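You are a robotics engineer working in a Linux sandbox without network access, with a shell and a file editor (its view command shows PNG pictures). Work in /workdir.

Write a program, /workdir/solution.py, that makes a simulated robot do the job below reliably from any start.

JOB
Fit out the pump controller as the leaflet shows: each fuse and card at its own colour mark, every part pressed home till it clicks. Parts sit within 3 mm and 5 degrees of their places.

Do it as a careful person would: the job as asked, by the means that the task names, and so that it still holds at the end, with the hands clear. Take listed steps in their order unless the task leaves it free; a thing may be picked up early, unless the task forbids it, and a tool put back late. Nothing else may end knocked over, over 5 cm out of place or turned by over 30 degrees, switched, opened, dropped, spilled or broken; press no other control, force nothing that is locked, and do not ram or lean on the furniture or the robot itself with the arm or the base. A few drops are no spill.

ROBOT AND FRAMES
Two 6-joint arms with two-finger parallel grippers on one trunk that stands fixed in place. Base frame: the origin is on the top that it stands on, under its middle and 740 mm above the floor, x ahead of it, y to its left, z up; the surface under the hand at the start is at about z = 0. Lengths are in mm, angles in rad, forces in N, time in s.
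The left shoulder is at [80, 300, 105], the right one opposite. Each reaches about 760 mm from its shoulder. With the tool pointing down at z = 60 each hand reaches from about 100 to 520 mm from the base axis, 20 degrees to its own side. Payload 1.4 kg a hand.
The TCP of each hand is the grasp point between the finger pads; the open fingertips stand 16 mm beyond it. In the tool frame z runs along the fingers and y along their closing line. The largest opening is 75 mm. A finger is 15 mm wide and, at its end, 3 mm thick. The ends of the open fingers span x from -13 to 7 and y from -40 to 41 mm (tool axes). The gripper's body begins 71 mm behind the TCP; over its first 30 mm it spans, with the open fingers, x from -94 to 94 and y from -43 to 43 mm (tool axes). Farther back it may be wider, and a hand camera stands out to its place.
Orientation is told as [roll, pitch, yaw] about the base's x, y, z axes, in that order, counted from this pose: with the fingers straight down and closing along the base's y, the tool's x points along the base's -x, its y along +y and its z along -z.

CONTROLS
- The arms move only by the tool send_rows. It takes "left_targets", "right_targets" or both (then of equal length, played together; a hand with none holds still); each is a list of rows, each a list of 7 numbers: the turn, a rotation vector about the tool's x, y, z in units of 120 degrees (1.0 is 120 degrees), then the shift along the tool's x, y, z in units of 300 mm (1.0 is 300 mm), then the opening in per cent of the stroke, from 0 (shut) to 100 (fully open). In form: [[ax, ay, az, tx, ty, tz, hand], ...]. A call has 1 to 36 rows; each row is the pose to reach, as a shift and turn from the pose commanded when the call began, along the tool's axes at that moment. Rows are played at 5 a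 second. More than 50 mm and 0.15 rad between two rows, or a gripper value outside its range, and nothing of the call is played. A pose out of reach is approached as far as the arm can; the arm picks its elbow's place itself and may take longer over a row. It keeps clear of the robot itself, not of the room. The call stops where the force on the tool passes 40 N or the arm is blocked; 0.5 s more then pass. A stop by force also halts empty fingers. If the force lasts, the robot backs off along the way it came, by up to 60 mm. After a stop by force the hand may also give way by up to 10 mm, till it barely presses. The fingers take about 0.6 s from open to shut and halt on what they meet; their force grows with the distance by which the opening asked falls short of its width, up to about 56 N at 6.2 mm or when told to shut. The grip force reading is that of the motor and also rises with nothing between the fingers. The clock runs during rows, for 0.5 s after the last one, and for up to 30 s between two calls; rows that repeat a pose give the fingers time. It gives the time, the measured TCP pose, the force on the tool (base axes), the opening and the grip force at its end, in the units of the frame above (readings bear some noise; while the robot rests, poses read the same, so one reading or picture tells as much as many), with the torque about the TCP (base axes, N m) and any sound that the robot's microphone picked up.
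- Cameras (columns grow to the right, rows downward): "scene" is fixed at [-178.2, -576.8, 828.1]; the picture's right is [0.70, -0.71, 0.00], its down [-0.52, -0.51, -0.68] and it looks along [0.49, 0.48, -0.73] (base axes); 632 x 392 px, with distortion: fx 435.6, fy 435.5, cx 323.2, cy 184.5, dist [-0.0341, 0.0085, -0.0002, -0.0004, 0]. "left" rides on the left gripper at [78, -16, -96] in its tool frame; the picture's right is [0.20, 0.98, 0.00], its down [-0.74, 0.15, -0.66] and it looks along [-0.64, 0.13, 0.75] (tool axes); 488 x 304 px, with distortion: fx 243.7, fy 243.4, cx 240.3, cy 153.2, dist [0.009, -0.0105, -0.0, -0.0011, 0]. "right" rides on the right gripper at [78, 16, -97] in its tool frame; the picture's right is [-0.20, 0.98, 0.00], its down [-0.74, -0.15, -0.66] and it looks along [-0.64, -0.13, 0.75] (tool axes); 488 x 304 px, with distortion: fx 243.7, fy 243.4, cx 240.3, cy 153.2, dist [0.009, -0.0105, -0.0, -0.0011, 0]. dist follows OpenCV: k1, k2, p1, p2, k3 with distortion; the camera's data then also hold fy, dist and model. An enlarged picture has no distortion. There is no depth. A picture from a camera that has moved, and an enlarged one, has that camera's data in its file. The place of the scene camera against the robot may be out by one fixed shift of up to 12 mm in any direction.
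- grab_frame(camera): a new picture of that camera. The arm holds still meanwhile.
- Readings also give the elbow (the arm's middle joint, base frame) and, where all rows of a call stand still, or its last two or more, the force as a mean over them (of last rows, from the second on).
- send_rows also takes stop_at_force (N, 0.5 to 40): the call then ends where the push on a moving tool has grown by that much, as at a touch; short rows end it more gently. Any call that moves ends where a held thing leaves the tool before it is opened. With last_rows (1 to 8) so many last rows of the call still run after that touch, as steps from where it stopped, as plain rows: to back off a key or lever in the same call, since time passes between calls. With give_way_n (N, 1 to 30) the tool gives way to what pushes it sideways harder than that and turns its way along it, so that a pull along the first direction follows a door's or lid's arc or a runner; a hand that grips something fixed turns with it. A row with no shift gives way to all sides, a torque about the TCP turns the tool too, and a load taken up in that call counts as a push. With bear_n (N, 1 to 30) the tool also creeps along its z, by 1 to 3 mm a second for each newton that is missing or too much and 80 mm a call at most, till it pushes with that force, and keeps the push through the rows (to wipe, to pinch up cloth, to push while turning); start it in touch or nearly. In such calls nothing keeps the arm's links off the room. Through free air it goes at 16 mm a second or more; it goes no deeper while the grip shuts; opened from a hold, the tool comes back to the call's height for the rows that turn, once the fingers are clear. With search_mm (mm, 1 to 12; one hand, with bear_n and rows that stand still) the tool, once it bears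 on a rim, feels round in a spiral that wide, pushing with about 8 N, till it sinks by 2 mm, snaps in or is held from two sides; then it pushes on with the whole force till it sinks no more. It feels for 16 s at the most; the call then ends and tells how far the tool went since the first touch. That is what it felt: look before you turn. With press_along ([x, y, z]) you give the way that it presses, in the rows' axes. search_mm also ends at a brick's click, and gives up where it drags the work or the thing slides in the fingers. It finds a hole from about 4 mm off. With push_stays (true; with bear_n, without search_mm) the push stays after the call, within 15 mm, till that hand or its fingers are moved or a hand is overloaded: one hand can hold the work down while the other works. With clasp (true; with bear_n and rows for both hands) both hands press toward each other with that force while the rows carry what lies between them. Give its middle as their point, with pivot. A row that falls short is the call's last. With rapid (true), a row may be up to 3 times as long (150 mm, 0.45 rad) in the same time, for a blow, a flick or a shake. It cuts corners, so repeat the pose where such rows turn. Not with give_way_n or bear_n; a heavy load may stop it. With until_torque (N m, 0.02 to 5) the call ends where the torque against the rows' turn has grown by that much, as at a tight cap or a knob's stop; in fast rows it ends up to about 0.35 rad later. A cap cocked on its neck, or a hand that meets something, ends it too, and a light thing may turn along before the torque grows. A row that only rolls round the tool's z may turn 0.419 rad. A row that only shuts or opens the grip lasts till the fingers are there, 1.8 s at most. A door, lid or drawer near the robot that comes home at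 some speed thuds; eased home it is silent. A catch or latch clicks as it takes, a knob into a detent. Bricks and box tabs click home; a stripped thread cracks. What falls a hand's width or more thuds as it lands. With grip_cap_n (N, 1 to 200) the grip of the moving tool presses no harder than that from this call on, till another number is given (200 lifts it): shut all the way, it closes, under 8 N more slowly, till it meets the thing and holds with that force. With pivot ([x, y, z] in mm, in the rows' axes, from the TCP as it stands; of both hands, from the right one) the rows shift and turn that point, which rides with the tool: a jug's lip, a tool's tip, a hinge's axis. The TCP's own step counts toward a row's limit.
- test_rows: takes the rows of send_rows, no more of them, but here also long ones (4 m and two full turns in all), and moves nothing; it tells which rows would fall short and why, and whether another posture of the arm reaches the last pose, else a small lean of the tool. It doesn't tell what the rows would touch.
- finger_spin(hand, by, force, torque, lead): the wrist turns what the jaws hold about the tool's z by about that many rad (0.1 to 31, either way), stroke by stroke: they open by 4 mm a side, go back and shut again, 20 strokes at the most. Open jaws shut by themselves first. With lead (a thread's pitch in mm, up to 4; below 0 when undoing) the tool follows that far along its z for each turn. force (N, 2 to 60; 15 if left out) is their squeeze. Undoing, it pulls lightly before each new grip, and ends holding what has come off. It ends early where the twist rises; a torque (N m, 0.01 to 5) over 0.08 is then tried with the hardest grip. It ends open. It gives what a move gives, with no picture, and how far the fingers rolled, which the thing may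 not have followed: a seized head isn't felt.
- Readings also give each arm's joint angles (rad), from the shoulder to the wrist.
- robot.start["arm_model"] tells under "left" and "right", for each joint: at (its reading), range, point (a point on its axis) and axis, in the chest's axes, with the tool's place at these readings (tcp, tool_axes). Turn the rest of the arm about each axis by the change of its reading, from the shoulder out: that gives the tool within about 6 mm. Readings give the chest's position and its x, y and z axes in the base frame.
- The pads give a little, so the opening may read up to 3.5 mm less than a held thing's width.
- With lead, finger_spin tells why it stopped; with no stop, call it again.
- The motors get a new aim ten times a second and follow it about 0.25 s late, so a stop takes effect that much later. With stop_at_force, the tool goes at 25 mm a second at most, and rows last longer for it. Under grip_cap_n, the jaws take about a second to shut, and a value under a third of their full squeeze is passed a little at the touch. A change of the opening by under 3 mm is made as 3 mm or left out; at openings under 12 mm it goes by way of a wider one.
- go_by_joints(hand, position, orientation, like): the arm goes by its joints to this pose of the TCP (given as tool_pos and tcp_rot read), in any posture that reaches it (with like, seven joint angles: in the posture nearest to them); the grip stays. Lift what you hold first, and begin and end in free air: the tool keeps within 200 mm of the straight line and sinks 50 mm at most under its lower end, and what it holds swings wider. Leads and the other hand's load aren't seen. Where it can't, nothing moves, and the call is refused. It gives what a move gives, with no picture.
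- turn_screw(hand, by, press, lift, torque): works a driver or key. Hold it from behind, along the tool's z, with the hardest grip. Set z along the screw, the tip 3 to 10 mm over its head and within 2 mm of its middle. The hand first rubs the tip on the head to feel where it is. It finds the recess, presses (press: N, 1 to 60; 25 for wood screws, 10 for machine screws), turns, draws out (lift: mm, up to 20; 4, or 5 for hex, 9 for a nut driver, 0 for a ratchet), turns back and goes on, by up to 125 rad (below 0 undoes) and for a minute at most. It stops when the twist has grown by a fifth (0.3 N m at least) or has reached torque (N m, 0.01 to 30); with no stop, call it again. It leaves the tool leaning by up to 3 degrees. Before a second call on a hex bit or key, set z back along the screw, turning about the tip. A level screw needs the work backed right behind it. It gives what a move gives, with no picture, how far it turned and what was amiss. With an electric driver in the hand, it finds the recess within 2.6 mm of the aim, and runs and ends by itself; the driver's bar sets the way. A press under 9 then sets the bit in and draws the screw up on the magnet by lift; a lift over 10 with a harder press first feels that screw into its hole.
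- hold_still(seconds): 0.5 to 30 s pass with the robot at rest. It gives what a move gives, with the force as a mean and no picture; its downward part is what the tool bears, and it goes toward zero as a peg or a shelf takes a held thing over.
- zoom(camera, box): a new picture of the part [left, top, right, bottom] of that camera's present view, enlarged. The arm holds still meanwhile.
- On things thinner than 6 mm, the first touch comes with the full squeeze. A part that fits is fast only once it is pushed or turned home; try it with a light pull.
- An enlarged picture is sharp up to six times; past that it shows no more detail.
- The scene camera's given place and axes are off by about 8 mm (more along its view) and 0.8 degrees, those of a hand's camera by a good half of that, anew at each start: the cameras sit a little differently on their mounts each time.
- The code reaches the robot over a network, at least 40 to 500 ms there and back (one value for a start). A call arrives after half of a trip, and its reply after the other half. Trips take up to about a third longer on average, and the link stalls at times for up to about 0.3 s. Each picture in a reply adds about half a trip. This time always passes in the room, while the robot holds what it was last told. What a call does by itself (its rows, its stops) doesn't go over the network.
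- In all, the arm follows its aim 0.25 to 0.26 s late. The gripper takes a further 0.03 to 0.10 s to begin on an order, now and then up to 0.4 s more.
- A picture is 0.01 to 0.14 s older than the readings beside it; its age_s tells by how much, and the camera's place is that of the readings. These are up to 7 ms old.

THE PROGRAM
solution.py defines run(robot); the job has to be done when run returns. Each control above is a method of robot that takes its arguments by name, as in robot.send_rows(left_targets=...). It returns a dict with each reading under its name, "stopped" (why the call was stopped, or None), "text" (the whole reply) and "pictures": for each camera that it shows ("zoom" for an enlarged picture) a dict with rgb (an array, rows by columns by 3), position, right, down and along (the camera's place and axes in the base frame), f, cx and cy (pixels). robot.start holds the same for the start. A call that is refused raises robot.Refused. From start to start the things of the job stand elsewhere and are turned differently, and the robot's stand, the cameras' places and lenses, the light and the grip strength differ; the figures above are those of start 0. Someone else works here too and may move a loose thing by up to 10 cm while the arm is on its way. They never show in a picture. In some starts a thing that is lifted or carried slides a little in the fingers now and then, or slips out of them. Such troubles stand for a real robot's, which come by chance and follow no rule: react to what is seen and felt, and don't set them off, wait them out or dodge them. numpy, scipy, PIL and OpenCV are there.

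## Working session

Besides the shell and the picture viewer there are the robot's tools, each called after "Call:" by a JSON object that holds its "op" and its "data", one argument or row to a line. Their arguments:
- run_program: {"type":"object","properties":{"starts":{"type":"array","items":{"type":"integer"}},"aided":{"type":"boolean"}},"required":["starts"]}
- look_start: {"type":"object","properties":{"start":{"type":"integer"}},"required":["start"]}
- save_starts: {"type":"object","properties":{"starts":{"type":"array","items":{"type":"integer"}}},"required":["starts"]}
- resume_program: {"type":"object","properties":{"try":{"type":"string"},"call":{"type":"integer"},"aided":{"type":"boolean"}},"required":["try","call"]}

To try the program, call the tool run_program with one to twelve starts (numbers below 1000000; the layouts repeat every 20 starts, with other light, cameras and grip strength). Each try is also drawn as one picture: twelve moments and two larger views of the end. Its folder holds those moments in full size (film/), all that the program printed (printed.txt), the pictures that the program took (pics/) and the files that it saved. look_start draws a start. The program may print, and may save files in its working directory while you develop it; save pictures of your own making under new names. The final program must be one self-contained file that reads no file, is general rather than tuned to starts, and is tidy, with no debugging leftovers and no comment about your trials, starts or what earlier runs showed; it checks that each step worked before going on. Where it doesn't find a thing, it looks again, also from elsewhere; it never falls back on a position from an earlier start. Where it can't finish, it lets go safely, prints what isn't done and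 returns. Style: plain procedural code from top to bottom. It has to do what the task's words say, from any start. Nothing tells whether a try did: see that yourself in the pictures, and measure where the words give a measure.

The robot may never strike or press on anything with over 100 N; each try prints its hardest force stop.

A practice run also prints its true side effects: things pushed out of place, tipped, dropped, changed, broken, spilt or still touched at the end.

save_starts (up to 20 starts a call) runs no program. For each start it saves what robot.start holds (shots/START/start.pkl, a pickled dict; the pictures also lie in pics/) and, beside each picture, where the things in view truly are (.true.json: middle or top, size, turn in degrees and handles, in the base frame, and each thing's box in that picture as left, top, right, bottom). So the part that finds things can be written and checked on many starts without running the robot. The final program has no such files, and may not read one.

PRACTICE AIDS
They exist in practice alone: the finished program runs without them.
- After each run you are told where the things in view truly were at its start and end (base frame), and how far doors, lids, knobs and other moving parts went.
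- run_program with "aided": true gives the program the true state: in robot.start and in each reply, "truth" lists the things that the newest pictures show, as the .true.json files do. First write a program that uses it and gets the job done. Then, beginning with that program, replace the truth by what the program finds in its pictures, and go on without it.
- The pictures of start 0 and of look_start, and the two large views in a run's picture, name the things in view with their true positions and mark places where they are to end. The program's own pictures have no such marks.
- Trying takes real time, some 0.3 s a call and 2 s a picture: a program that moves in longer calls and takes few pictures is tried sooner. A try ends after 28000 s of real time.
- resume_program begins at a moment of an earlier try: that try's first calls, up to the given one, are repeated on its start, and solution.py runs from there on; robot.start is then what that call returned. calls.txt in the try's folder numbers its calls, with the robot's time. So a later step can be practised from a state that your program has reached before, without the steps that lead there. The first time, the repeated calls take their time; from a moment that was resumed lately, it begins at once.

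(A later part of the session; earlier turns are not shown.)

```bash
cd /workdir; cat src/i_look.py src/j_grasp.py
```

```text
# ---------------------------------------------------------------- taking pictures

HAND_PICTURE = np.array([488.0, 304.0])
LINK_MASKS = (solid(block("hidden", 0, 0, 84, 210, 0, 8) + block("hidden", 8, 0, 104, 90, 0, 140)),
              solid(block("hidden", 132, 0, 360, 104, -50, 50)), solid(block("hidden", 126, 0, 350, 104, -50, 105)),
              solid([("hidden", (-115, -50, -290), (0, 50, -81))]), solid([("hidden", HAND_BOXES[2, 0], HAND_BOXES[2, 1])]))
STAND_MASK = solid(block("hidden", -15, 20, 120, 120, 0, 90))


def view_of(picture):
    image = cv2.GaussianBlur(picture["rgb"].astype(np.float32) / 255, (0, 0), 0.7)
    return dict(rgb=picture["rgb"], image=image, f=picture["f"], c=np.array([picture["cx"], picture["cy"]]))


def set_camera(view, camera):
    view.update(camera=camera, up=camera[2, :3])


def robot_masks(job, arm, margin):
    """The robot's own body, as it may show in this arm's camera."""
    things = [(STAND_MASK, arm["base"] @ inverse(arm["foot"]))]
    for each in job["arms"].values():
        base, T = base_pose(each, each["state"]), tool_pose(each)
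        q = each["q"] + each["state"][6:12]
        points = linkage(q)[0]
        things += [(LINK_MASKS[0], base), (hand_mask(round(each["width"] * 2) / 2, margin if each is arm else 4), T)]
        things += [(LINK_MASKS[i], base @ pose(spun(2, q[0]) @ spun(1, q[1:i + 1].sum()), points[i])) for i in (1, 2)[:2 - (each is arm)]]
        things += [(mask, T) for mask in LINK_MASKS[3:] if each is not arm]
    return things


def part_pose(job, part):
    for arm in job["arms"].values():
        if arm["part"] is part:
            return tool_pose(arm) @ arm["in_hand"]
    return part["T"]


def other_parts(job, but=None):
    return [(part["model"], part_pose(job, part)) for part in job["parts"] if part is not but and part["T"] is not None]


def finger_line(view, T, width):
    """Points on the fingers' contours that the hand's camera sees."""
    eye, points, ways = inverse(T)[:3, 3], [], []
    z = -FINGER_DEPTH[:8]
    back, front, thick = finger_section(z)
    for side in (-1, 1):
        runs = [np.c_[front, side * (width / 2 + thick), z][1:], np.array([(7, side * (width / 2 + y), 16) for y in (0.3, 1.4)])]
        if width > 10 and width / 2 - side * eye[1] > 8:
            runs.append(np.c_[np.r_[5, back], side * (width / 2 + 2.33 * np.maximum(-np.r_[16, z], 0) / 34), np.r_[16, z]][::-1])
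        for run in runs:
            for a, b in zip(run, run[1:]):
                points += [a + (b - a) * share for share in (0.15, 0.38, 0.62, 0.85)]
                ways += [unit(b - a) * side] * 4
    points = np.array(points)
    pixels = project(view, apply(T, points))
    across = unit(project(view, apply(T, points + 0.1 * np.array(ways))) - pixels)[:, ::-1] * (1, -1)
    return dict(points=points, pixels=pixels, across=across, change=np.full(points.shape, 0.35))


def measure_mount(job, arm):
    """Find where the camera sits on the hand, from the fingertips at three openings."""
    shots = []
    for opening in (75, 42, 15):
        send(job, arm, [np.eye(4)] * 3, opening)
        shots.append((view_of(job["robot"].zoom(camera=arm["name"], box=[120, 60, 370, 216])["pictures"]["zoom"]), arm["width"]))

    def seen(state):
        return inverse(mount_pose(arm, state))

    anchor, H = sensitivity(arm, seen, TIP)
    offsets, contrast = np.array(list(itertools.product(np.arange(-14, 14.1, 1.4), repeat=3))), 0
    for view, width in shots:
        contour = finger_line(view, anchor, width)
        light = np.log(cv2.GaussianBlur(view["image"], (0, 0), 1.5).max(2) + 0.05)
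        pixels = project(view, apply(anchor, contour["points"] + offsets[:, None]))
        step = sample(light, pixels + contour["across"] * 4) - sample(light, pixels - contour["across"] * 4)
        contrast = contrast + np.clip(step, -0.5, 0.5).sum((1, 2))
    T, prior = anchor @ shift(offsets[contrast.argmax()]), np.linalg.inv(H @ arm["doubt"] @ H.T)
    for reach in (6, 4, 3, 2, 2):
        contours = [finger_line(view, T, width) for view, width in shots]
        rows = np.concatenate([edge_rows(view, T, contour, TIP) for (view, _), contour in zip(shots, contours)])
        offset, clear = np.concatenate([match_edges(view, contour, reach) for (view, _), contour in zip(shots, contours)], 1)
        step, info = robust_step(rows, offset, clear ** 2, reach, prior, departure(anchor, T, TIP))
        T = nudge(T, step, TIP)
    support = np.mean(clear * np.exp(-0.5 * (offset - rows @ step) ** 2))
    note("mount", arm["name"], support, departure(anchor, T, TIP))
    if support > 0.35:
        learn(arm, seen, TIP, dict(T=T, info=info))
    return support > 0.35


def locate(job, arm, view):
    """Fit the kit to a picture and teach the arm's filter with it."""
    def seen(state):
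        return inverse(tool_pose(arm, state=state) @ mount_pose(arm, state))

    forget(arm)
    pivot = apply(tool_pose(arm), TIP)
    anchor, H = sensitivity(arm, seen, pivot)
    doubt = H @ arm["doubt"] @ H.T
    set_camera(view, inverse(anchor))
    others = placed(robot_masks(job, arm, 1.5) + other_parts(job), view["camera"])
    blur = view["f"] * (np.sqrt(np.trace(doubt[:3, :3])) + np.sqrt(np.trace(doubt[3:, 3:])) / 200)
    T, reach = anchor, int(np.clip(2 * blur, 3, 12))
    if blur > 6 and view["f"] < 300:
        T = inverse(best_turn(view, [(KIT, anchor)] + others, min(13, 2 * blur / view["f"] / DEG))) @ anchor
    reaches = [r for r in (12, 9, 6, 4) if r <= reach] + [3, 2, 2]
    fit = fit_edges([(view, np.eye(4), others)], KIT, T, np.linalg.inv(doubt), reaches, pivot, anchor)
    step = departure(anchor, fit["T"], pivot)
    good = fit["support"] > 0.36 and fit["count"] > (25 if arm["fixes"] else 300) and step @ np.linalg.solve(doubt, step) < 150
    note("fix", arm["name"], good, fit["support"], fit["count"], blur, step[:3] / DEG, step[3:])
    if good:
        learn(arm, seen, pivot, fit)
        arm["fixes"] += 1
    set_camera(view, inverse(seen(arm["state"])))
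    return good


def balance(arm, view, things):
    """Take the camera's colour cast out of a picture; the mat tells the cast."""
    if len(arm["hues"]) < 9 and view["fixed"]:
        pixels = pixel_grid(view, 9)
        pixels = pixels[cast(view, placed(things, view["camera"]), pixels)["colour"] == MAT]
        if len(pixels) > 100:
            hue = np.median(sample(view["image"], pixels[:, None])[:, 0], 0) / ALBEDO[MAT]
            arm["hues"].append(hue / hue.mean())
    if arm["hues"]:
        view["image"] = view["image"] / np.median(arm["hues"], 0).astype(np.float32)


def photograph(job, arm, place=None, span=None, subject=None, fix=True):
    """A picture by a hand's camera, whole or enlarged round a place, ready for finding parts in it."""
    size, middle = HAND_PICTURE, HAND_PICTURE / 2
    if place is not None:
        lens, spot = job["lenses"][arm["name"]], apply(inverse(tool_pose(arm) @ mount_pose(arm)), place)
        size = HAND_PICTURE * np.clip(span * lens["f"] / max(spot[2], 30) / HAND_PICTURE[1], 1 / 6, 1)
        middle = np.clip(project(lens, spot), size / 2, HAND_PICTURE - size / 2)
    view = view_of(job["robot"].zoom(camera=arm["name"], box=np.r_[middle - size / 2, middle + size / 2].tolist())["pictures"]["zoom"])
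    set_camera(view, tool_pose(arm) @ mount_pose(arm))
    view["fixed"] = fix and locate(job, arm, view)
    view["robot"] = robot_masks(job, arm, 1.5 if place is None else 0.6)
    view["things"] = [(KIT, np.eye(4))] + view["robot"] + other_parts(job, subject)
    balance(arm, view, view["things"])
    background(view, view["things"])
    return view


def find_kit(start):
    """The robot's frame in the kit's frame, roughly, from the scene camera."""
    picture = start["pictures"]["scene"]
    camera = camera_pose(picture)
    K = np.array([[picture["f"], 0, picture["cx"]], [0, picture.get("fy", picture["f"]), picture["cy"]], [0, 0, 1]])
    image = cv2.undistort(picture["rgb"], K, np.array(picture.get("dist", np.zeros(5)), float))
    view = view_of(dict(picture, rgb=image))
    x, y = np.meshgrid(np.arange(-116, 206, 8.0), np.arange(-380, 381, 8.0))
    above = dict(f=2000.0, c=np.zeros(2), up=-EZ)
    hit = cast(above, [(KIT, pose(DOWN, (0, 0, 2000)))], np.c_[-x.ravel(), y.ravel()])
    points, wanted = np.c_[x.ravel(), y.ravel(), 2000 - hit["depth"]], tones(shaded(above, hit))
    tone = tones(cv2.GaussianBlur(view["image"], (0, 0), 1.0))
    tone -= np.median(tone.reshape(-1, 3), 0) - tones(ALBEDO[TABLE] * 0.85)
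    best = np.array([330.0, 0, 0])
    for spans, counts, skip in (((80, 440, 0.2), (9, 45, 5), 5), ((14, 14, 0.06), (8, 8, 7), 1)):
        places = best + np.array(list(itertools.product(*map(np.linspace, np.negative(spans), spans, counts))))
        kits = inverse(camera) @ np.array([pose(turn(yaw * EZ), (a, b, 0)) for a, b, yaw in places])
        seen = sample(tone, project(view, apply(kits, points[::skip])))
        bare = np.exp(-0.5 * ((seen - tones(ALBEDO[TABLE]))[..., :2] ** 2).sum(2))
        best = places[(np.exp(-0.25 * ((seen - wanted[::skip]) ** 2).sum(2)) - bare).sum(1).argmax()]
    return inverse(pose(turn(best[2] * EZ), (best[0], best[1], 0)))


def in_sight(job, arm, cameras, points):
    """For each camera pose and point: pixels per mm on the bench there, or 0 where the shut fingers or the frame hide it."""
    lens = job["lenses"][arm["name"]]
    local = apply(inverse(cameras), points)
    u, v = np.moveaxis(project(lens, local), -1, 0)
    tip = project(lens, apply(inverse(mount_pose(arm)), TIP))
    free = (u > 25) & (u < 463) & (v > 22) & (v < 250) & (v < tip[1] - 25 + 1.1 * np.abs(u - tip[0])) & (local[..., 2] > 60)
    distance = np.linalg.norm(local, axis=-1)
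    return free * lens["f"] / distance * (cameras[..., 2, 3, None] / distance) ** 1.5


def lookouts(job, arm, count, heights):
    """Random postures from which the camera looks down on the bench."""
    chance = job["chance"]
    q = chance.uniform((-1.5, -2.5, 0.6, 0.2, -1.1, -1.95), (1.5, -0.6, 2.5, 1.72, 1.1, 1.95), (count, 6))
    T = tool_pose(arm, q)
    cameras = T @ mount_pose(arm)
    keep = (cameras[:, 2, 3] > heights[0]) & (cameras[:, 2, 3] < heights[1]) & (cameras[:, 2, 2] < -0.7)
    keep[keep] = lowest_point(arm, T[keep]) > TRAVEL_HEIGHT + (10 if arm["fixes"] else 40)
    other = other_arm(job, arm)
    keep[keep] = np.minimum(room_gap(arm, q[keep]), arms_gap(arm, q[keep], other, tucked(0.3 * SIDES[other["name"]])) - 40) > 25
    return q[keep], cameras[keep]


def first_fix(job, arm):
    """Look at the backplane till the arm knows where it is."""
    board = np.array(list(itertools.product(range(-90, 91, 30), range(-240, 241, 40), [20])), float)
    q, cameras = lookouts(job, arm, 30000, (220, 320))
    worth = in_sight(job, arm, cameras, board).sum(1)
    for _ in range(8):
        best = worth.argmax()
        if travel(job, arm, q[best], 0):
            photograph(job, arm)
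        worth = worth * (1 - 0.5 * np.exp(-np.sum((q - q[best]) ** 2, 1)))
        if arm["fixes"] >= 3:
            return True
    return arm["fixes"] > 0


def sweep(job, spots, times):
    """Pictures that show each spot on the bench so many times, as far as the arms can."""
    options = [(arm, *lookouts(job, arm, 40000, (150, 260))) for arm in job["arms"].values()]
    quality = np.clip((np.concatenate([in_sight(job, arm, cameras, spots) for arm, _, cameras in options]) - 0.45) / 0.55, 0, 1)
    choices = [(arm, each) for arm, q, _ in options for each in q]
    wanted, chosen, views = np.full(len(spots), float(times)), [], []
    while len(chosen) < 30:
        gain = np.minimum(quality, wanted).sum(1)
        best = gain.argmax()
        if gain[best] < max(0.012 * len(spots), 0.2):
            break
        chosen.append(choices[best])
        wanted = np.maximum(wanted - quality[best], 0)
        quality[[arm is choices[best][0] and np.abs(q - choices[best][1]).max() < 0.3 for arm, q in choices]] = 0
    for arm in job["arms"].values():
        stops = [q for owner, q in chosen if owner is arm]
        if stops:
            park(job, other_arm(job, arm))
        while stops:
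            q = stops.pop(int(np.argmin([np.linalg.norm(stop - arm["q"]) for stop in stops])))
            if travel(job, arm, q, 0):
                views.append(photograph(job, arm))
    return views


def viewpoint(job, place, taken, arms=None):
    """An arm and a posture for a close look at a place, from another side than the lines of sight taken before."""
    ways = np.array([turn(bearing * DEG * EZ) @ turn(slope * DEG * EY) @ -EZ for slope in (12, 30, 48) for bearing in range(0, 360, 30)])
    axes = np.array([facing(way) @ turn(spin * DEG * EZ) @ turn(-0.3 * EX) for way in ways for spin in range(0, 360, 20)])
    ways, best = np.repeat(ways, 18, 0), None
    for arm, distance in itertools.product(arms or job["arms"].values(), (200, 260)):
        cameras = np.tile(np.eye(4), (len(axes), 1, 1))
        cameras[:, :3, :3], cameras[:, :3, 3] = axes, place - distance * ways
        T = cameras @ inverse(mount_pose(arm))
        q = posture(arm, T)
        cost = np.abs(q - arm["q"]).max(1) * 0.3 + 2 * (1 + ways[:, 2]) + distance / 100
        cost += sum(4 * np.exp(-np.sum((ways - way) ** 2, 1) / 0.5) for way in taken)
        cost[(joint_room(q) < 0.03) | (lowest_point(arm, T) < TRAVEL_HEIGHT - 12) | (room_gap(arm, q) < 12)] = np.inf
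        if np.isfinite(cost.min()) and (best is None or cost.min() < best[0]):
            best = cost.min(), arm, q[cost.argmin()], ways[cost.argmin()]
    return best and best[1:]


def close_look(job, place, span, taken, subject=None):
    """An enlarged picture of a place; its line of sight is added to those taken."""
    found = viewpoint(job, place, taken)
    if found is None:
        return None
    arm, q, way = found
    taken.append(way)
    return photograph(job, arm, place, span, subject) if travel(job, arm, q, 0) else None


def new_job(robot):
    start = robot.start
    stand = find_kit(start)
    lenses = {name: dict(f=start["pictures"][name]["f"], c=np.array([start["pictures"][name][key] for key in ("cx", "cy")])) for name in SIDES}
    return dict(robot=robot, stand=stand, arms={name: new_arm(name, start, stand) for name in SIDES}, lenses=lenses, chance=np.random.default_rng(1),
                parts=[dict(name=name, model=MODELS[name], T=None, place=None, home=False, failures=[]) for name in ORDER])


def calibrate(job):
    for arm in job["arms"].values():
        park(job, arm)
    for arm in job["arms"].values():
        for _ in range(3):
            if measure_mount(job, arm):
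                break
            travel(job, arm, job["chance"].permutation(lookouts(job, arm, 5000, (180, 260))[0])[0])
        if not first_fix(job, arm):
            return False
        park(job, arm)
    return True


def bench_spots():
    spots = np.array(list(itertools.product(range(-225, 206, 30), range(-515, 486, 30), [15])), float)
    return spots[(np.abs(spots[:, 0]) > 70) | (np.abs(spots[:, 1]) > 130)]
# ---------------------------------------------------------------- ways to hold a part
# A grasp is the tool's pose in the part's frame, with the width between the pads and a measure of how firm it is.

def section(model, axis):
    """Points across a part, where it begins and ends there along an axis, whether those faces may be gripped, and their spacing."""
    step = max(0.8, model["size"].max() / 45)
    lo, hi = model["lo"][model["hard"]], model["hi"][model["hard"]]
    sturdy = (lo[:, 2] >= 0) | (model["kind"] == "plug")
    counts = np.where(np.arange(3) == axis, 1, np.round(model["size"] / step)).astype(int)
    ticks = [middle + ((np.arange(n) + 0.5) / n - 0.5) * size for middle, size, n in zip(model["middle"], model["size"], counts)]
    points = np.stack(np.meshgrid(*ticks), -1).reshape(-1, 3) * (np.arange(3) != axis)
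    swell = np.maximum(step - (hi - lo), 0) / 2
    inside = np.delete((points[:, None] > lo - swell) & (points[:, None] < hi + swell), axis, 2).all(2)
    begin, end = np.where(inside, lo[:, axis], 1e3), np.where(inside, hi[:, axis], -1e3)
    keep = inside.any(1)
    return points[keep], begin.min(1)[keep], end.max(1)[keep], (sturdy[begin.argmin(1)] & sturdy[end.argmax(1)])[keep], step


def pad_contacts(model, cut, axes, places):
    """For a tool that is turned one way, at several places: the width that it shuts to, where it touches and how firmly."""
    points, begin, end, sturdy, step = cut
    flat = (points @ axes)[:, ::2]
    dx, dz = flat[:, 0] - places[:, :1], flat[:, 1] - places[:, 2:]
    back, front, _ = finger_section(dz)
    inside = np.minimum(np.minimum((dx - back) * 0.75, front - dx), 16 - dz)
    low = np.where(inside > -1.0, begin, 1e3).min(1)
    high = np.where(inside > -1.0, end, -1e3).max(1)
    touch = (inside > 0.6) & (dz > -3) & sturdy & (begin < low[:, None] + 0.45) & (end > high[:, None] - 0.45)
    share = touch / np.maximum(touch.sum(1, keepdims=True), 1)
    contact = share @ points + np.abs(axes[:, 1]) * ((low + high) / 2)[:, None]
    scatter = np.einsum("nk,ki,kj->nij", share, flat, flat, optimize=True) - (share @ flat)[:, None] * (share @ flat)[..., None]
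    narrow = np.sqrt(12 * np.maximum(np.linalg.eigvalsh(scatter)[:, 0], 0) + step ** 2)
    lever = np.linalg.norm(contact - model["middle"], axis=1) / np.linalg.norm(model["size"])
    firm = (np.minimum(touch.sum(1) * step ** 2 / 70, 1) * np.minimum(narrow / 4.5, 1)) ** 0.5 * (1 - 0.4 * lever)
    return dict(width=high - low, contact=contact, firm=firm)


@functools.lru_cache(None)
def grasps(kind):
    model, found = next(model for model in MODELS.values() if model["kind"] == kind), []
    for axis in range(3):
        cut = section(model, axis)
        for sign, angle in itertools.product((-1, 1), range(0, 360, 15)):
            closing = np.eye(3)[axis] * sign
            ahead = turn(closing * angle * DEG) @ np.eye(3)[axis - 1]
            axes = np.array([np.cross(closing, ahead), closing, ahead]).T
            x, _, z = (cut[0] @ axes).T
            sideways = np.linspace(x.min() - 1, x.max() + 1, 9) - 1
            depths = z.min() - 16 + np.arange(2.8, min(np.ptp(z) + 5, 25), 0.6 if np.ptp(z) < 8 else 1.4)
            places = np.array(list(itertools.product(sideways, [0], depths)))
            table = pad_contacts(model, cut, axes, places)
            table["T"] = np.array([pose(axes, place) for place in places @ axes.T + table["contact"] * np.abs(closing)])
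            found.append(some(table, table["firm"] > 0.25))
    return {key: np.concatenate([table[key] for table in found]).astype(np.float32) for key in found[0]}


def held_grasp(arm):
    """The grasp that an arm has on its part, as a table of one."""
    model, T = arm["part"]["model"], inverse(arm["in_hand"])
    axis = np.abs(T[:3, 1]).argmax()
    closing = np.eye(3)[axis] * np.sign(T[axis, 1])
    axes = turn(np.cross(T[:3, 1], closing)) @ T[:3, :3]
    table = pad_contacts(model, section(model, axis), axes, T[None, :3, 3] @ axes)
    return dict(table, T=T[None], width=np.array([arm["width"] + 0.8]))


RELIEF_SPAN = 130
HAND_DISTANCE = np.linalg.norm(HAND_SKIN * (1, 0, 1) - TIP, axis=1)


def relief(things, place):
    """The heights round a place on a 1 mm grid, in layers that are widened by 0, 1, 2 ... mm."""
    far, side = 20000.0, 2 * RELIEF_SPAN + 1
    camera = pose(DOWN, (place[0], place[1], far))
    x, y = np.mgrid[-RELIEF_SPAN:RELIEF_SPAN + 1, -RELIEF_SPAN:RELIEF_SPAN + 1].reshape(2, -1)
    hits = [cast(dict(f=far, c=np.zeros(2)), placed(things, camera), chunk) for chunk in np.array_split(np.c_[-x, y] * 1.0, 12)]
    layers = [np.maximum(far - np.concatenate([hit["depth"] for hit in hits]), 0).reshape(side, side).astype(np.float32)]
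    for radius in range(22):
        layers.append(cv2.dilate(layers[-1], cv2.getStructuringElement((cv2.MORPH_RECT, cv2.MORPH_CROSS)[radius % 3 > 0], (3, 3))))
    return dict(layers=np.array(layers), corner=np.asarray(place[:2]) - RELIEF_SPAN)


def elbow_room(heights, tools, shut, wide):
    """For tool poses: by how many mm (up to 5) the hand may stray sideways as it comes in and shuts; -1 if it collides."""
    room = np.full(len(tools), 5)
    extra = np.clip((HAND_DISTANCE - 15) * 0.17, 0, 17).astype(int)
    lift = 0.2 + 0.07 * np.maximum(HAND_DISTANCE - 8, 0)
    for width, back in ((wide, 0), (shut, 0), ((shut + wide) / 2, 0), (wide, 9), (wide, 22)):
        live = np.flatnonzero(room >= 0)
        points = apply(tools[live], hand_points(width[live]) - back * EZ)
        i, j = np.moveaxis(np.clip(points[..., :2] - heights["corner"] + 0.5, 0, 2 * RELIEF_SPAN).astype(int), -1, 0)
        above = points[..., 2] - lift
        free = sum((above > heights["layers"][extra + radius, i, j]).all(1).astype(int) for radius in range(6))
        room[live] = np.minimum(room[live], free - 1)
    return room
```

```bash
cd /workdir; cat src/k_survey.py src/l_plan.py; cat dev/x4.py
```

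```text
# ---------------------------------------------------------------- finding where the parts lie

MAP_CELL = 3.0
MAP_POINTS = np.stack(np.meshgrid(*map(np.arange, *BENCH, [MAP_CELL] * 2), [13.0], indexing="ij"), -1)[:, :, 0]
TELLING = {"wireless": ["purple"], "converter": ["white", "metal"], "processor": ["card"], "cooler": ["brass"], "plug": ["green"], "relay": ["black"],
           **{colour + " fuse": [colour] for colour in FUSE_COLOURS}, **{colour + " card": ["card"] for colour in CARD_COLOURS}}


def sharpness(view, points):
    """Pixels per mm at points on the bench; 0 where the view does not show them."""
    local = apply(inverse(view["camera"]), points)
    distance = np.linalg.norm(local, axis=-1)
    shown = cv2.remap(view["open"], np.float32(project(view, local) / 2 - 0.25).reshape(len(points), -1, 2), None, cv2.INTER_NEAREST)
    return shown.reshape(distance.shape) * (local[..., 2] > 40) * view["f"] / distance * (view["camera"][2, 3] / distance)


def colour_maps(views, colours):
    """Maps of the bench: for each colour, how well it fits what the known things do not explain."""
    total, weight = 0, 0.1
    for view in views:
        worth = np.minimum(sharpness(view, MAP_POINTS), 1.5)[..., None] ** 3
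        votes = np.maximum(evidence(view, [list(COLOURS).index(colour) for colour in colours]), 0)
        pixels = project(view, apply(inverse(view["camera"]), MAP_POINTS)) / 2 - 0.25
        total, weight = total + worth * np.dstack([sample(layer, pixels) for layer in cv2.split(votes)]), weight + worth
    return dict(zip(colours, np.moveaxis(total / weight, -1, 0)))


def likely_places(job, maps, name, count):
    size = np.sort(MODELS[name]["size"])[1]
    heat = cv2.GaussianBlur(np.max([maps[colour] for colour in TELLING[name]], 0), (0, 0), size / 4 / MAP_CELL)
    heat[(MAP_POINTS[..., 0] > 212) & (np.abs(MAP_POINTS[..., 1]) < 250)] = 0
    for arm in job["arms"].values():
        heat[np.linalg.norm(MAP_POINTS - base_pose(arm, arm["state"])[:3, 3], axis=2) < 75] = 0
    places = []
    while len(places) < count and heat.max() > 0.08:
        places.append(MAP_POINTS.reshape(-1, 3)[heat.argmax()])
        heat[np.linalg.norm(MAP_POINTS - places[-1], axis=2) < size * 0.8 + 4] = 0
    return places


def best_views(views, place, count):
    round_it = place + 7 * np.array(list(itertools.product(range(-2, 3), range(-2, 3), [0])))
    worth = np.array([scales.mean() * np.mean(scales > 0) ** 3 for scales in (sharpness(view, round_it) for view in views)])
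    return [views[i] for i in np.argsort(-worth)[:count] if worth[i] > 0.5 * worth.max()]


def explain(view, model, T):
    """Count a part among the known things of a view."""
    local = inverse(view["camera"]) @ T
    flat = project(view, apply(local, model["skin"])) / 2 - 0.25
    if apply(local, model["middle"])[2] > 40:
        mask = np.zeros(view["known"].shape, np.uint8)
        cv2.fillConvexPoly(mask, cv2.convexHull(np.int32(flat + 0.5)), 1)
        tone = view["tone"][mask > 0]
        view["known"][mask > 0] = np.max([view["known"][mask > 0]] + [likelihood(tone, colour) for colour in np.unique(model["colour"])], 0)
        view["things"] = view["things"] + [(model, T)]


def spot_parts(job, views):
    """Give the parts without a place the best places that the views show; the plainest go first."""
    missing = [part for part in job["parts"] if part["T"] is None]
    names = [part["name"] for part in missing]
    maps = colour_maps(views, sorted({colour for name in names for colour in TELLING[name]}))
    guesses = []
    for name in dict.fromkeys(names):
        guesses += [dict(name=name, place=place) for place in likely_places(job, maps, name, sum(TELLING[other] == TELLING[name] for other in names) + 3)]
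        guesses += [dict(name=name, place=np.array(top), holder=True) for kind, top, _ in HOLDERS if kind == MODELS[name]["kind"]]
    guesses = [dict(guess, worth=np.inf, stale=True) for guess in guesses]
    while guesses:
        guess = max(guesses, key=lambda each: each["worth"])
        model = MODELS[guess["name"]]
        if guess["stale"]:
            shown = best_views(views, guess["place"], 2)
            fits = shown and ([refine(shown, model, shift(guess["place"]))] if "holder" in guess else identify(shown, guess["name"], guess["place"], 4))
            fits = [fit for fit in fits if fit["colour"] > 0.3]
            guess.update(fits[0] if fits else dict(worth=0), stale=False)
            continue
        if guess["worth"] < 100:
            break
        note("spotted", guess["name"], apply(guess["T"], model["middle"]), guess["T"][2, :3], guess["worth"], guess["colour"], guess["support"])
        next(part for part in missing if part["name"] == guess["name"] and part["T"] is None)["T"] = guess["T"]
        for view in views:
            explain(view, model, guess["T"])
        wanted = [part["name"] for part in missing if part["T"] is None]
        guesses = [each for each in guesses if each is not guess and each["name"] in wanted]
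        for each in guesses:
            reach = np.linalg.norm(model["size"]) + np.linalg.norm(MODELS[each["name"]]["size"])
            each["stale"] |= np.linalg.norm(each["place"] - guess["place"]) < reach / 2
# ---------------------------------------------------------------- planning
# A plan is a chain of grasps by alternate arms: the first takes the part up, the last presses it home.

STAND_OFF, OPEN_BY, LET_GO_BY = 30.0, 9.0, 5.0
ROOM_COST = np.array([2.5, 1.1, 0.5, 0.2, 0.05, 0, np.inf])


def holder_of(job, part):
    return next((arm for arm in job["arms"].values() if arm["part"] is part), None)


def surroundings(job, part, place):
    fixed = [(LINK_MASKS[0], base_pose(arm, arm["state"])) for arm in job["arms"].values()]
    return relief([(KIT, np.eye(4)), (STAND_MASK, job["stand"])] + fixed + other_parts(job, part), place)


def reach_costs(arm, tools, before):
    """How awkward it is for an arm to come to tool poses from others; infinite where it cannot."""
    q = posture(arm, tools)
    room, cost = joint_room(q), np.full(len(q), np.inf)
    room[room > 0.04] = np.minimum(room[room > 0.04], joint_room(posture(arm, before[room > 0.04])) + 0.03)
    ok = room > 0.04
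    free, own = room_gap(arm, q[ok]) - 8, own_gap(arm, q[ok]) - 8
    cost[ok] = np.where((free > 0) & (own > 0), 0.04 / room[ok] + np.exp(-np.abs(free) / 8) + 4 * np.exp(-np.abs(own) / 14), np.inf)
    return cost


def grudge(part, arm, table, task):
    """The cost of grasps like those that have failed at a task before."""
    return sum(1.5 * (name == arm["name"] and failed_at == task) * (np.einsum("nij,ij->n", table["T"][:, :3, :3], T[:3, :3]) > 2.75)
               for failed_at, name, T in part["failures"])


def with_room(heights, table, tools, costs, open_by):
    """Add to the arms' costs what the lack of room round the hand is worth."""
    ok = np.isfinite(np.min(list(costs.values()), 0))
    room = np.full(len(ok), -1)
    room[ok] = elbow_room(heights, tools[ok], table["width"][ok], table["width"][ok] + open_by)
    return {name: cost + ROOM_COST[room] for name, cost in costs.items()}, room


def pick_stages(job, part, table):
    """For each arm: the grasps with which it can take up a lying part, with their costs."""
    table = some(table, table["T"][:, :3, 2] @ part["T"][2, :3] < -0.62)
    tools = part["T"] @ table["T"]
    own = (np.arccos(np.clip(-tools[:, 2, 2], -1, 1)) / (40 * DEG)) ** 2 + 2.5 * (1 - table["firm"])
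    costs = {name: own + reach_costs(arm, tools, tools @ shift(0, 0, -STAND_OFF)) + grudge(part, arm, table, "pick")
             for name, arm in job["arms"].items()}
    costs, room = with_room(surroundings(job, part, apply(part["T"], part["model"]["middle"])), table, tools, costs, 6)
    return {name: some(dict(table, cost=cost, room=room), np.isfinite(cost)) for name, cost in costs.items()}


def seat_stages(job, part, seat, heights, table):
    """For each arm: the grasps with which it can press a part home, with their costs and the seats that go with them."""
    table = some(table, table["T"][:, 2, 2] < -0.75)
    aside = np.linalg.norm(np.cross(table["contact"] * (1, 1, 0), table["T"][:, :3, 1]), axis=1)
    own = (np.arccos(np.clip(-table["T"][:, 2, 2], -1, 1)) / (24 * DEG)) ** 2 + 3.5 * (1 - table["firm"]) + (aside / 5) ** 2
    own[table["firm"] < 0.25] = np.inf
    found, twins = [], seat @ np.array(part["model"]["twins"])
    for twin in twins:
        tools = twin @ table["T"]
        costs = {name: own + reach_costs(arm, tools, shift(0, 0, 25) @ tools) + grudge(part, arm, table, "seat")
                 for name, arm in job["arms"].items()}
        found.append(with_room(heights, table, tools, costs, LET_GO_BY)[0])
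    costs = {name: np.array([each[name] for each in found]) for name in SIDES}
    return {name: some(dict(table, cost=cost.min(0), seat=twins[cost.argmin(0)]), np.isfinite(cost.min(0))) for name, cost in costs.items()}


def meeting_costs(first, second, middle, barred):
    """For each pair of grasps: how awkward it is for two hands to hold a part with them at once."""
    relative = np.float32(inverse(second["T"])[None] @ first["T"][:, None])
    ok = (relative[..., 2, 2] < 0.6) & (relative[..., 2, 2] > -0.9)
    for R in barred:
        ok &= np.einsum("abij,ij->ab", relative[..., :3, :3], R) < 2.85
    i, j = np.nonzero(ok)
    clear = np.full(len(i), 9.0)
    for near, far in ((0, 8), (8, 16), (16, 35), (35, 999)):
        chosen = (HAND_DISTANCE >= near) & (HAND_DISTANCE < far)
        for swapped in (False, True):
            widths = (first["width"][i, None], second["width"][j, None])[::-1 if swapped else 1]
            sweep = (widths[0] + OPEN_BY * (HAND_SKIN[chosen, 1] != 0))[..., None].astype(np.float32)
            points = apply(inverse(relative[i, j]) if swapped else relative[i, j], HAND_SKIN[chosen] + HAND_SPREAD[chosen] * sweep / 2)
            gaps = (hand_gap if far > 35 else finger_gap)(points, widths[1], widths[1] + OPEN_BY)
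            clear = np.minimum(clear, (gaps - 0.06 * HAND_DISTANCE[chosen]).min(1))
            i, j, clear = i[clear > 0.8], j[clear > 0.8], clear[clear > 0.8]
    eyes = second["T"][j, :3] @ (78, 0, -96 - STAND_OFF, 1)
    sight = apply(inverse(first["T"][i]), middle + unit(eyes - middle)[:, None] * np.array([[12], [25], [50], [85]]))
    hidden = hand_gap(sight, first["width"][i, None], first["width"][i, None]).min(1) < 2
    costs = np.full(ok.shape, np.inf)
    costs[i, j] = 1 + 3 * np.exp((0.8 - clear) / 1.3) + 0.8 * hidden + np.minimum(relative[i, j, 2, 2], 0) ** 2
    return costs


def meeting_place(job, holds, middle):
    """A pose of the part in the air at which two arms can hold it with their grasps, or None."""
    chance, best = job["chance"], None
    for count in (9000, 400):
        P = np.tile(np.eye(4), (count, 1, 1))
        if best is None:
            P[:, :3, :3] = Rotation.from_quat(chance.normal(size=(count, 4))).as_matrix()
            P[:, :3, 3] = apply(job["stand"], chance.uniform((160, -110, 95), (300, 110, 220), (count, 3)))
        else:
            P[1:, :3, :3] = Rotation.from_rotvec(chance.normal(0, 0.15, (count - 1, 3))).as_matrix()
            P[1:, :3, 3] = chance.normal(0, 18, (count - 1, 3))
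            P = best @ P
        cost = P[:, 2, 3] / 90 + np.maximum(P[:, 0, 3] + 130, 0) / 80 + np.maximum(-170 - P[:, 0, 3], 0) / 20
        for arm, grasp in holds:
            tools = P @ shift(-middle) @ grasp["T"]
            cost = cost + 2 * reach_costs(arm, tools, tools @ shift(0, 0, -STAND_OFF - 25))
            low = (tools[:, 2, :3] @ hand_points(grasp["width"] + OPEN_BY).T).min(1) + tools[:, 2, 3]
            keep = np.isfinite(cost) & (np.minimum(low, P[:, 2, 3] - 15) > TRAVEL_HEIGHT + 4)
            P, cost = P[keep], cost[keep]
        apart = arms_gap(*(item for arm, grasp in holds for item in (arm, posture(arm, P @ shift(-middle) @ grasp["T"]))))
        if not (apart > 12).any():
            return None
        best = P[np.where(apart > 12, cost + np.exp(-np.abs(apart - 12) / 10), np.inf).argmin()]
    return best @ shift(-middle)


def cheapest_chain(stages, picks, middle, barred):
    """The cheapest way through some of the grasps of each stage."""
    total, links = stages[0][1]["cost"][picks[0]], []
    for k in range(1, len(stages)):
        live = np.flatnonzero(np.isfinite(total))
        if len(live) == 0:
            return np.inf, None
        costs = meeting_costs(some(stages[k - 1][1], picks[k - 1][live]), some(stages[k][1], picks[k]), middle, barred[stages[k][0]])
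        costs += total[live, None]
        links.append(live[costs.argmin(0)])
        total = costs.min(0) + stages[k][1]["cost"][picks[k]]
    chain = [total.argmin()]
    for link in links[::-1]:
        chain.insert(0, link[chain[0]])
    return total.min(), [pick[i] for pick, i in zip(picks, chain)]


def find_chain(job, stages, middle, limit):
    """A cheap chain through the stages whose handovers the arms can reach, as its cost and steps; None if over the limit."""
    def drawn(table, count):
        return np.argsort(table["cost"] - 0.8 * job["chance"].gumbel(size=len(table["cost"])))[:count]

    barred = {name: [] for name in SIDES}
    for _ in range(5):
        picks = [drawn(table, 70 if k in (0, len(stages) - 1) else 700 // len(stages)) for k, (_, table) in enumerate(stages)]
        cost, chain = cheapest_chain(stages, picks, middle, barred)
        if not np.isfinite(cost):
            continue
        for k in list(range(len(stages)))[::-1] * 2:
            picks = [np.r_[i, drawn(table, 1200 if n == k else 2)] for n, (i, (_, table)) in enumerate(zip(chain, stages))]
            cost, chain = cheapest_chain(stages, picks, middle, barred)
        if cost > limit:
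            return None
        steps = [dict(some(table, i), arm=job["arms"][name]) for (name, table), i in zip(stages, chain)]
        for giver, taker in zip(steps, steps[1:]):
            taker["meeting"] = meeting_place(job, [(giver["arm"], giver), (taker["arm"], taker)], middle)
            if taker["meeting"] is None:
                barred[taker["arm"]["name"]].append((inverse(taker["T"]) @ giver["T"])[:3, :3])
                break
        else:
            return cost, steps
    return None


def make_plan(job, part, seat):
    """The cheapest chain of grasps from where a part lies or is held to its seat, or None."""
    model, holder = part["model"], holder_of(job, part)
    table, heights = grasps(model["kind"]), surroundings(job, part, seat[:3, 3])
    ends = seat_stages(job, part, seat, heights, table)
    between = dict(table, cost=2.5 * (1 - table["firm"]))
    starts = {holder["name"]: dict(held_grasp(holder), cost=np.zeros(1))} if holder else pick_stages(job, part, table)
    best = np.inf, None
    for name, start in starts.items():
        direct = seat_stages(job, part, seat, heights, dict(start, first=start["cost"]))[name]
        if len(direct["cost"]) and (direct["cost"] + direct["first"]).min() < best[0]:
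            i = (direct["cost"] + direct["first"]).argmin()
            best = direct["cost"][i] + direct["first"][i], [dict(some(direct, i), arm=job["arms"][name])]
    for handovers, (name, start) in itertools.product((1, 2, 3), starts.items()):
        names = [name, other_arm(job, job["arms"][name])["name"]] * 2
        stages = list(zip(names, [start] + [between] * (handovers - 1) + [ends[names[handovers]]]))
        if all(len(table["cost"]) for _, table in stages) and sum(table["cost"].min() for _, table in stages) + 1.6 * handovers < best[0]:
            best = find_chain(job, stages, model["middle"], best[0]) or best
    note("plan", part["name"], best[0], *[(step["arm"]["name"], "xyz"[np.abs(step["T"][:3, 1]).argmax()], round(float(step["firm"]), 2), round(float(step["cost"]), 1)) for step in best[1] or []])
    return best[1]
def start_number():
    return int(os.getcwd().split("start")[-1])


def seat_of(name, k=0):
    kind = name.split()[-1]
    if kind == "cooler": return seat_of("processor") @ shift(0, CHIP[1], 10.9)
    if kind == "fuse": k = FUSE_COLOURS.index(name.split()[0])
    if kind == "card": k = CARD_COLOURS.index(name.split()[0])
    return shift([top for each, top, _ in SOCKETS if each == kind][k])


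def in_hand_fit(job, arm, loose):
    part = arm["part"]; model = part["model"]; T = part_pose(job, part)
    view = photograph(job, arm, apply(T, model["middle"]), np.linalg.norm(model["size"]) * 1.05 + 8, part, False)
    R = np.kron(np.eye(2), arm["in_hand"][:3, :3])
    doubt = R.T @ np.diag(np.array([1.2 * DEG, 4 * loose * DEG, 1.2 * DEG, loose, 0.6, loose]) ** 2) @ R
    fit = track(view, model, T, doubt)
    new = inverse(tool_pose(arm)) @ fit["T"]
    d = R @ departure(arm["in_hand"], new, model["middle"])
    note("in hand", fit["support"], fit["count"], d[:3] / DEG, d[3:], fit["colour"], np.sqrt(np.diag(R @ fit["doubt"] @ R.T)) / ([DEG] * 3 + [1] * 3))
    arm["in_hand"] = new
    _LOG.setdefault("hand", []).append((part["name"], slim(view), fit["T"]))


def try_part(job, name, P, trials):
    part = [p for p in job["parts"] if p["name"] == name and p["T"] is None][0]; model = part["model"]
    span = np.linalg.norm(model["size"]) * 1.2 + 25
    view = close_look(job, P, span, [])
    fit = identify([view], name, P)[0]; part["T"] = fit["T"]; note("found", name, fit["colour"], fit["support"], fit["T"][2, :3])
    _LOG.setdefault("hand", []).append((name, slim(view), fit["T"]))
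    for kind, top, _ in HOLDERS:
        if kind == model["kind"] and np.linalg.norm((P - top)[:2]) < 3: part["T"] = shift(top)
    seat = seat_of(name, 0); g = grasps(name); g = some(g, g["T"][:, 2, 2] < -.95)
    things = [(KIT, np.eye(4))] + other_parts(job, part); best = None
    room = elbow_room(relief(things, P), part["T"] @ g["T"], g["width"], g["width"] + 9)
    room2 = elbow_room(relief(things, seat[:3, 3]), seat @ g["T"], g["width"], g["width"] + 5)
    for arm in job["arms"].values():
        for twin in model["twins"]:
            q = posture(arm, part["T"] @ g["T"]); B = balls(arm, q)
            own = (np.linalg.norm(B[:, 11:, None] - B[:, None, :4], axis=-1) - BALL_RADII[11:, None] - BALL_RADII[:4]).min((1, 2))
            ok = np.minimum(joint_room(q), joint_room(posture(arm, shift(0, 0, 25) @ seat @ twin @ g["T"])))
            score = np.where((ok > .06) & (room > 1) & (room2 > 1) & (own > 26) & (room_gap(arm, q) > 8), g["firm"] + .05 * (room + room2) - .05 * np.linalg.norm(g["contact"][:, :2], axis=1) - .3 * (g["width"] > 33) - 10 * (1 + g["T"][:, 2, 2]), -9)
            if best is None or score.max() > best[0]: best = score.max(), arm, some(g, score.argmax()), twin
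    if best[0] < -5: note("no grasp"); return
    _, arm, g, twin = best; seat = seat @ twin; G = g["T"].astype(float)
    note("grasp", arm["name"], best[0], g["width"], g["firm"], G[:3, 3], G[:3, 1], G[:3, 2])
    park(job, other_arm(job, arm))
    if not travel(job, arm, posture(arm, part["T"] @ G @ shift(0, 0, -35)), g["width"] + 9): return note("no way")
    view = photograph(job, arm, apply(part["T"], model["middle"]), span + 40, part)
    fit = track(view, model, part["T"], np.linalg.inv(information(2.5, 2.5))); note("again", fit["colour"], fit["support"], *gap(fit["T"], part["T"]))
    if part["T"][2, 2] != 1: part["T"] = fit["T"]
    _LOG["hand"].append((name, slim(view), fit["T"]))
    goal = part["T"] @ G
    above = goal @ shift(0, 0, -float(model["hi"][:, 2].max() - G[2, 3] + 19))
    glide(job, arm, above); steal_up(job, arm, above, goal[:3, 2], .6, 2)
    glide(job, arm, goal, pace=.12); note("at grasp", departure(goal, tool_pose(arm), TIP))
    arm["in_hand"] = inverse(tool_pose(arm)) @ part["T"]
    r = send(job, arm, [np.eye(4)] * 2, 0); note("shut", arm["width"], r[arm["name"] + "_gripper_force"])
    if abs(arm["width"] - g["width"] + 1) > 2:
        send(job, arm, [np.eye(4)] * 2, g["width"] + 9); glide(job, arm, shift(0, 0, 50) @ tool_pose(arm)); return
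    arm["in_hand"] = shift(0, -apply(arm["in_hand"], g["contact"])[1], 0) @ arm["in_hand"]; arm["part"] = part
    glide(job, arm, shift(0, 0, 40) @ tool_pose(arm), pace=.2)
    in_hand_fit(job, arm, 1.5)
    length = -model["lo"][:, 2].min()
    travel(job, arm, posture(arm, shift(0, 0, length + 14) @ seat @ inverse(arm["in_hand"])))
    def where(tag, r=None):
        d = departure(seat, part_pose(job, part), -length * EZ)
        note(tag, "rot", d[:3] / DEG, "pos", d[3:], *([r[arm["name"] + "_contact_force"], arm["width"], r.get("heard"), r.get("the %s tool went since the first touch" % arm["name"]), (r["stopped"] or "")[28:90]] if r else []))
    rng = np.random.default_rng(_LOG["calls"])
    def spiral(R, twist):
        k = np.arange(1, 37); radius = R * np.minimum((k / 27) ** .8, (36 - k) / 9); angle = k * 2 * np.pi / 6.3
        P = part_pose(job, part); H = inverse(tool_pose(arm)) @ pose(place=P[:3, 3])
        return [H @ pose(turn(twist * DEG * r / R * np.sin(a * .62) * EZ), (r * np.cos(a), r * np.sin(a), 0)) @ inverse(H) for r, a in zip(radius, angle)]
    for trial in range(12):
        off = rng.normal(0, (.8, .8, .3)); target = seat @ pose(turn(off[2] * DEG * EZ), (off[0], off[1], length + 4))
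        if not trial % 4:
            glide(job, arm, shift(0, 0, 4) @ target @ inverse(arm["in_hand"]))
            photograph(job, arm, seat[:3, 3], 110, part); in_hand_fit(job, arm, 1.0)
        glide(job, arm, target @ inverse(arm["in_hand"]))
        steal_up(job, arm, target @ inverse(arm["in_hand"]), -EZ, 9, 1, apply(arm["in_hand"], -length * EZ)); where("hover")
        down = (tool_pose(arm)[:3, :3].T @ -EZ); along = dict(press_along=down.tolist())
        r = send(job, arm, [np.eye(4)] * 6, bear_n=3, **along); where("touch", r)
        kind = (trial + len(_LOG["hand"]) * 0 + start_number()) % 4
        if kind == 2: r = send(job, arm, [np.eye(4)] * 2, bear_n=10, search_mm=6, **along)
        else: r = send(job, arm, spiral(*{0: (4, 0), 1: (7, 1.5), 3: (4.5, 1.5)}[kind]), bear_n={0: 3, 1: 6, 3: 1}[kind], **along)
        where("WIGGLE %s %d" % (name, kind), r)
        r = send(job, arm, [np.eye(4)] * 5, bear_n=7 if trial < 11 else 25, **along); where("sunk", r)
        r = send(job, arm, [shift(down * d) for d in (2, 4, 6, 8, 10)], stop_at_force=2); where("reset", r)
        for pull in range(3 * (trial < 11)):
            r = send(job, arm, [shift(-down * d) for d in np.arange(1, 6) * 3.4])
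            if departure(seat, part_pose(job, part), -length * EZ)[5] > length + 4: break
            where("stuck", r)
    part["T"] = part_pose(job, part)
    r = send(job, arm, [np.eye(4)] * 3, g["width"] + 6); where("open", r); arm["part"] = None
    glide(job, arm, shift(0, 0, 45) @ tool_pose(arm))
    view = photograph(job, arm, seat[:3, 3], span + 20, part)
    fit = track(view, model, seat @ shift(0, 0, 2), np.linalg.inv(information(4, 3))); d = departure(seat, fit["T"], np.zeros(3)); part["T"] = fit["T"]
    note("RESULT", name, fit["support"], d[:3] / DEG, d[3:]); _LOG["hand"].append((name, slim(view), fit["T"])); keep("hand", _LOG["hand"])


def run(robot):
    job = new_job(robot)
    calibrate(job)
    ym = np.mean([300 * SIDES[a["name"]] - base_pose(a, a["state"])[1, 3] for a in job["arms"].values()]); ym = round(ym / 50) * 50
    start = int(os.getcwd().split("start")[-1]); note("ymat", ym); keep("arms", job["arms"])
    done = set(); trials = [((0, 0, 0), 2), ((.8, 0, 0), 2), ((0, -1.5, 0), 3), ((0, 0, 2), 2), ((0, 0, 0), 1)]
    for (n, c), t in sorted(_LOG["truth"].items(), key=lambda k: "cooler" in k[0][0]):
        name = [k for k in MODELS if all(w in n for w in k.split())]
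        if name and t["tilt"] < 10 and name[0] not in done and name[0].split()[-1] in {18: "wireless relay", 7: "card fuse", 8: "converter relay", 5: "relay converter", 17: "fuse", 4: "wireless processor", 38: "processor cooler", 27: "wireless plug processor"}[start] and len(done) < 2:
            done.add(name[0])
            try: try_part(job, name[0], np.array(c) - (330, ym, 0), None)
            except Exception: note(traceback.format_exc())
```

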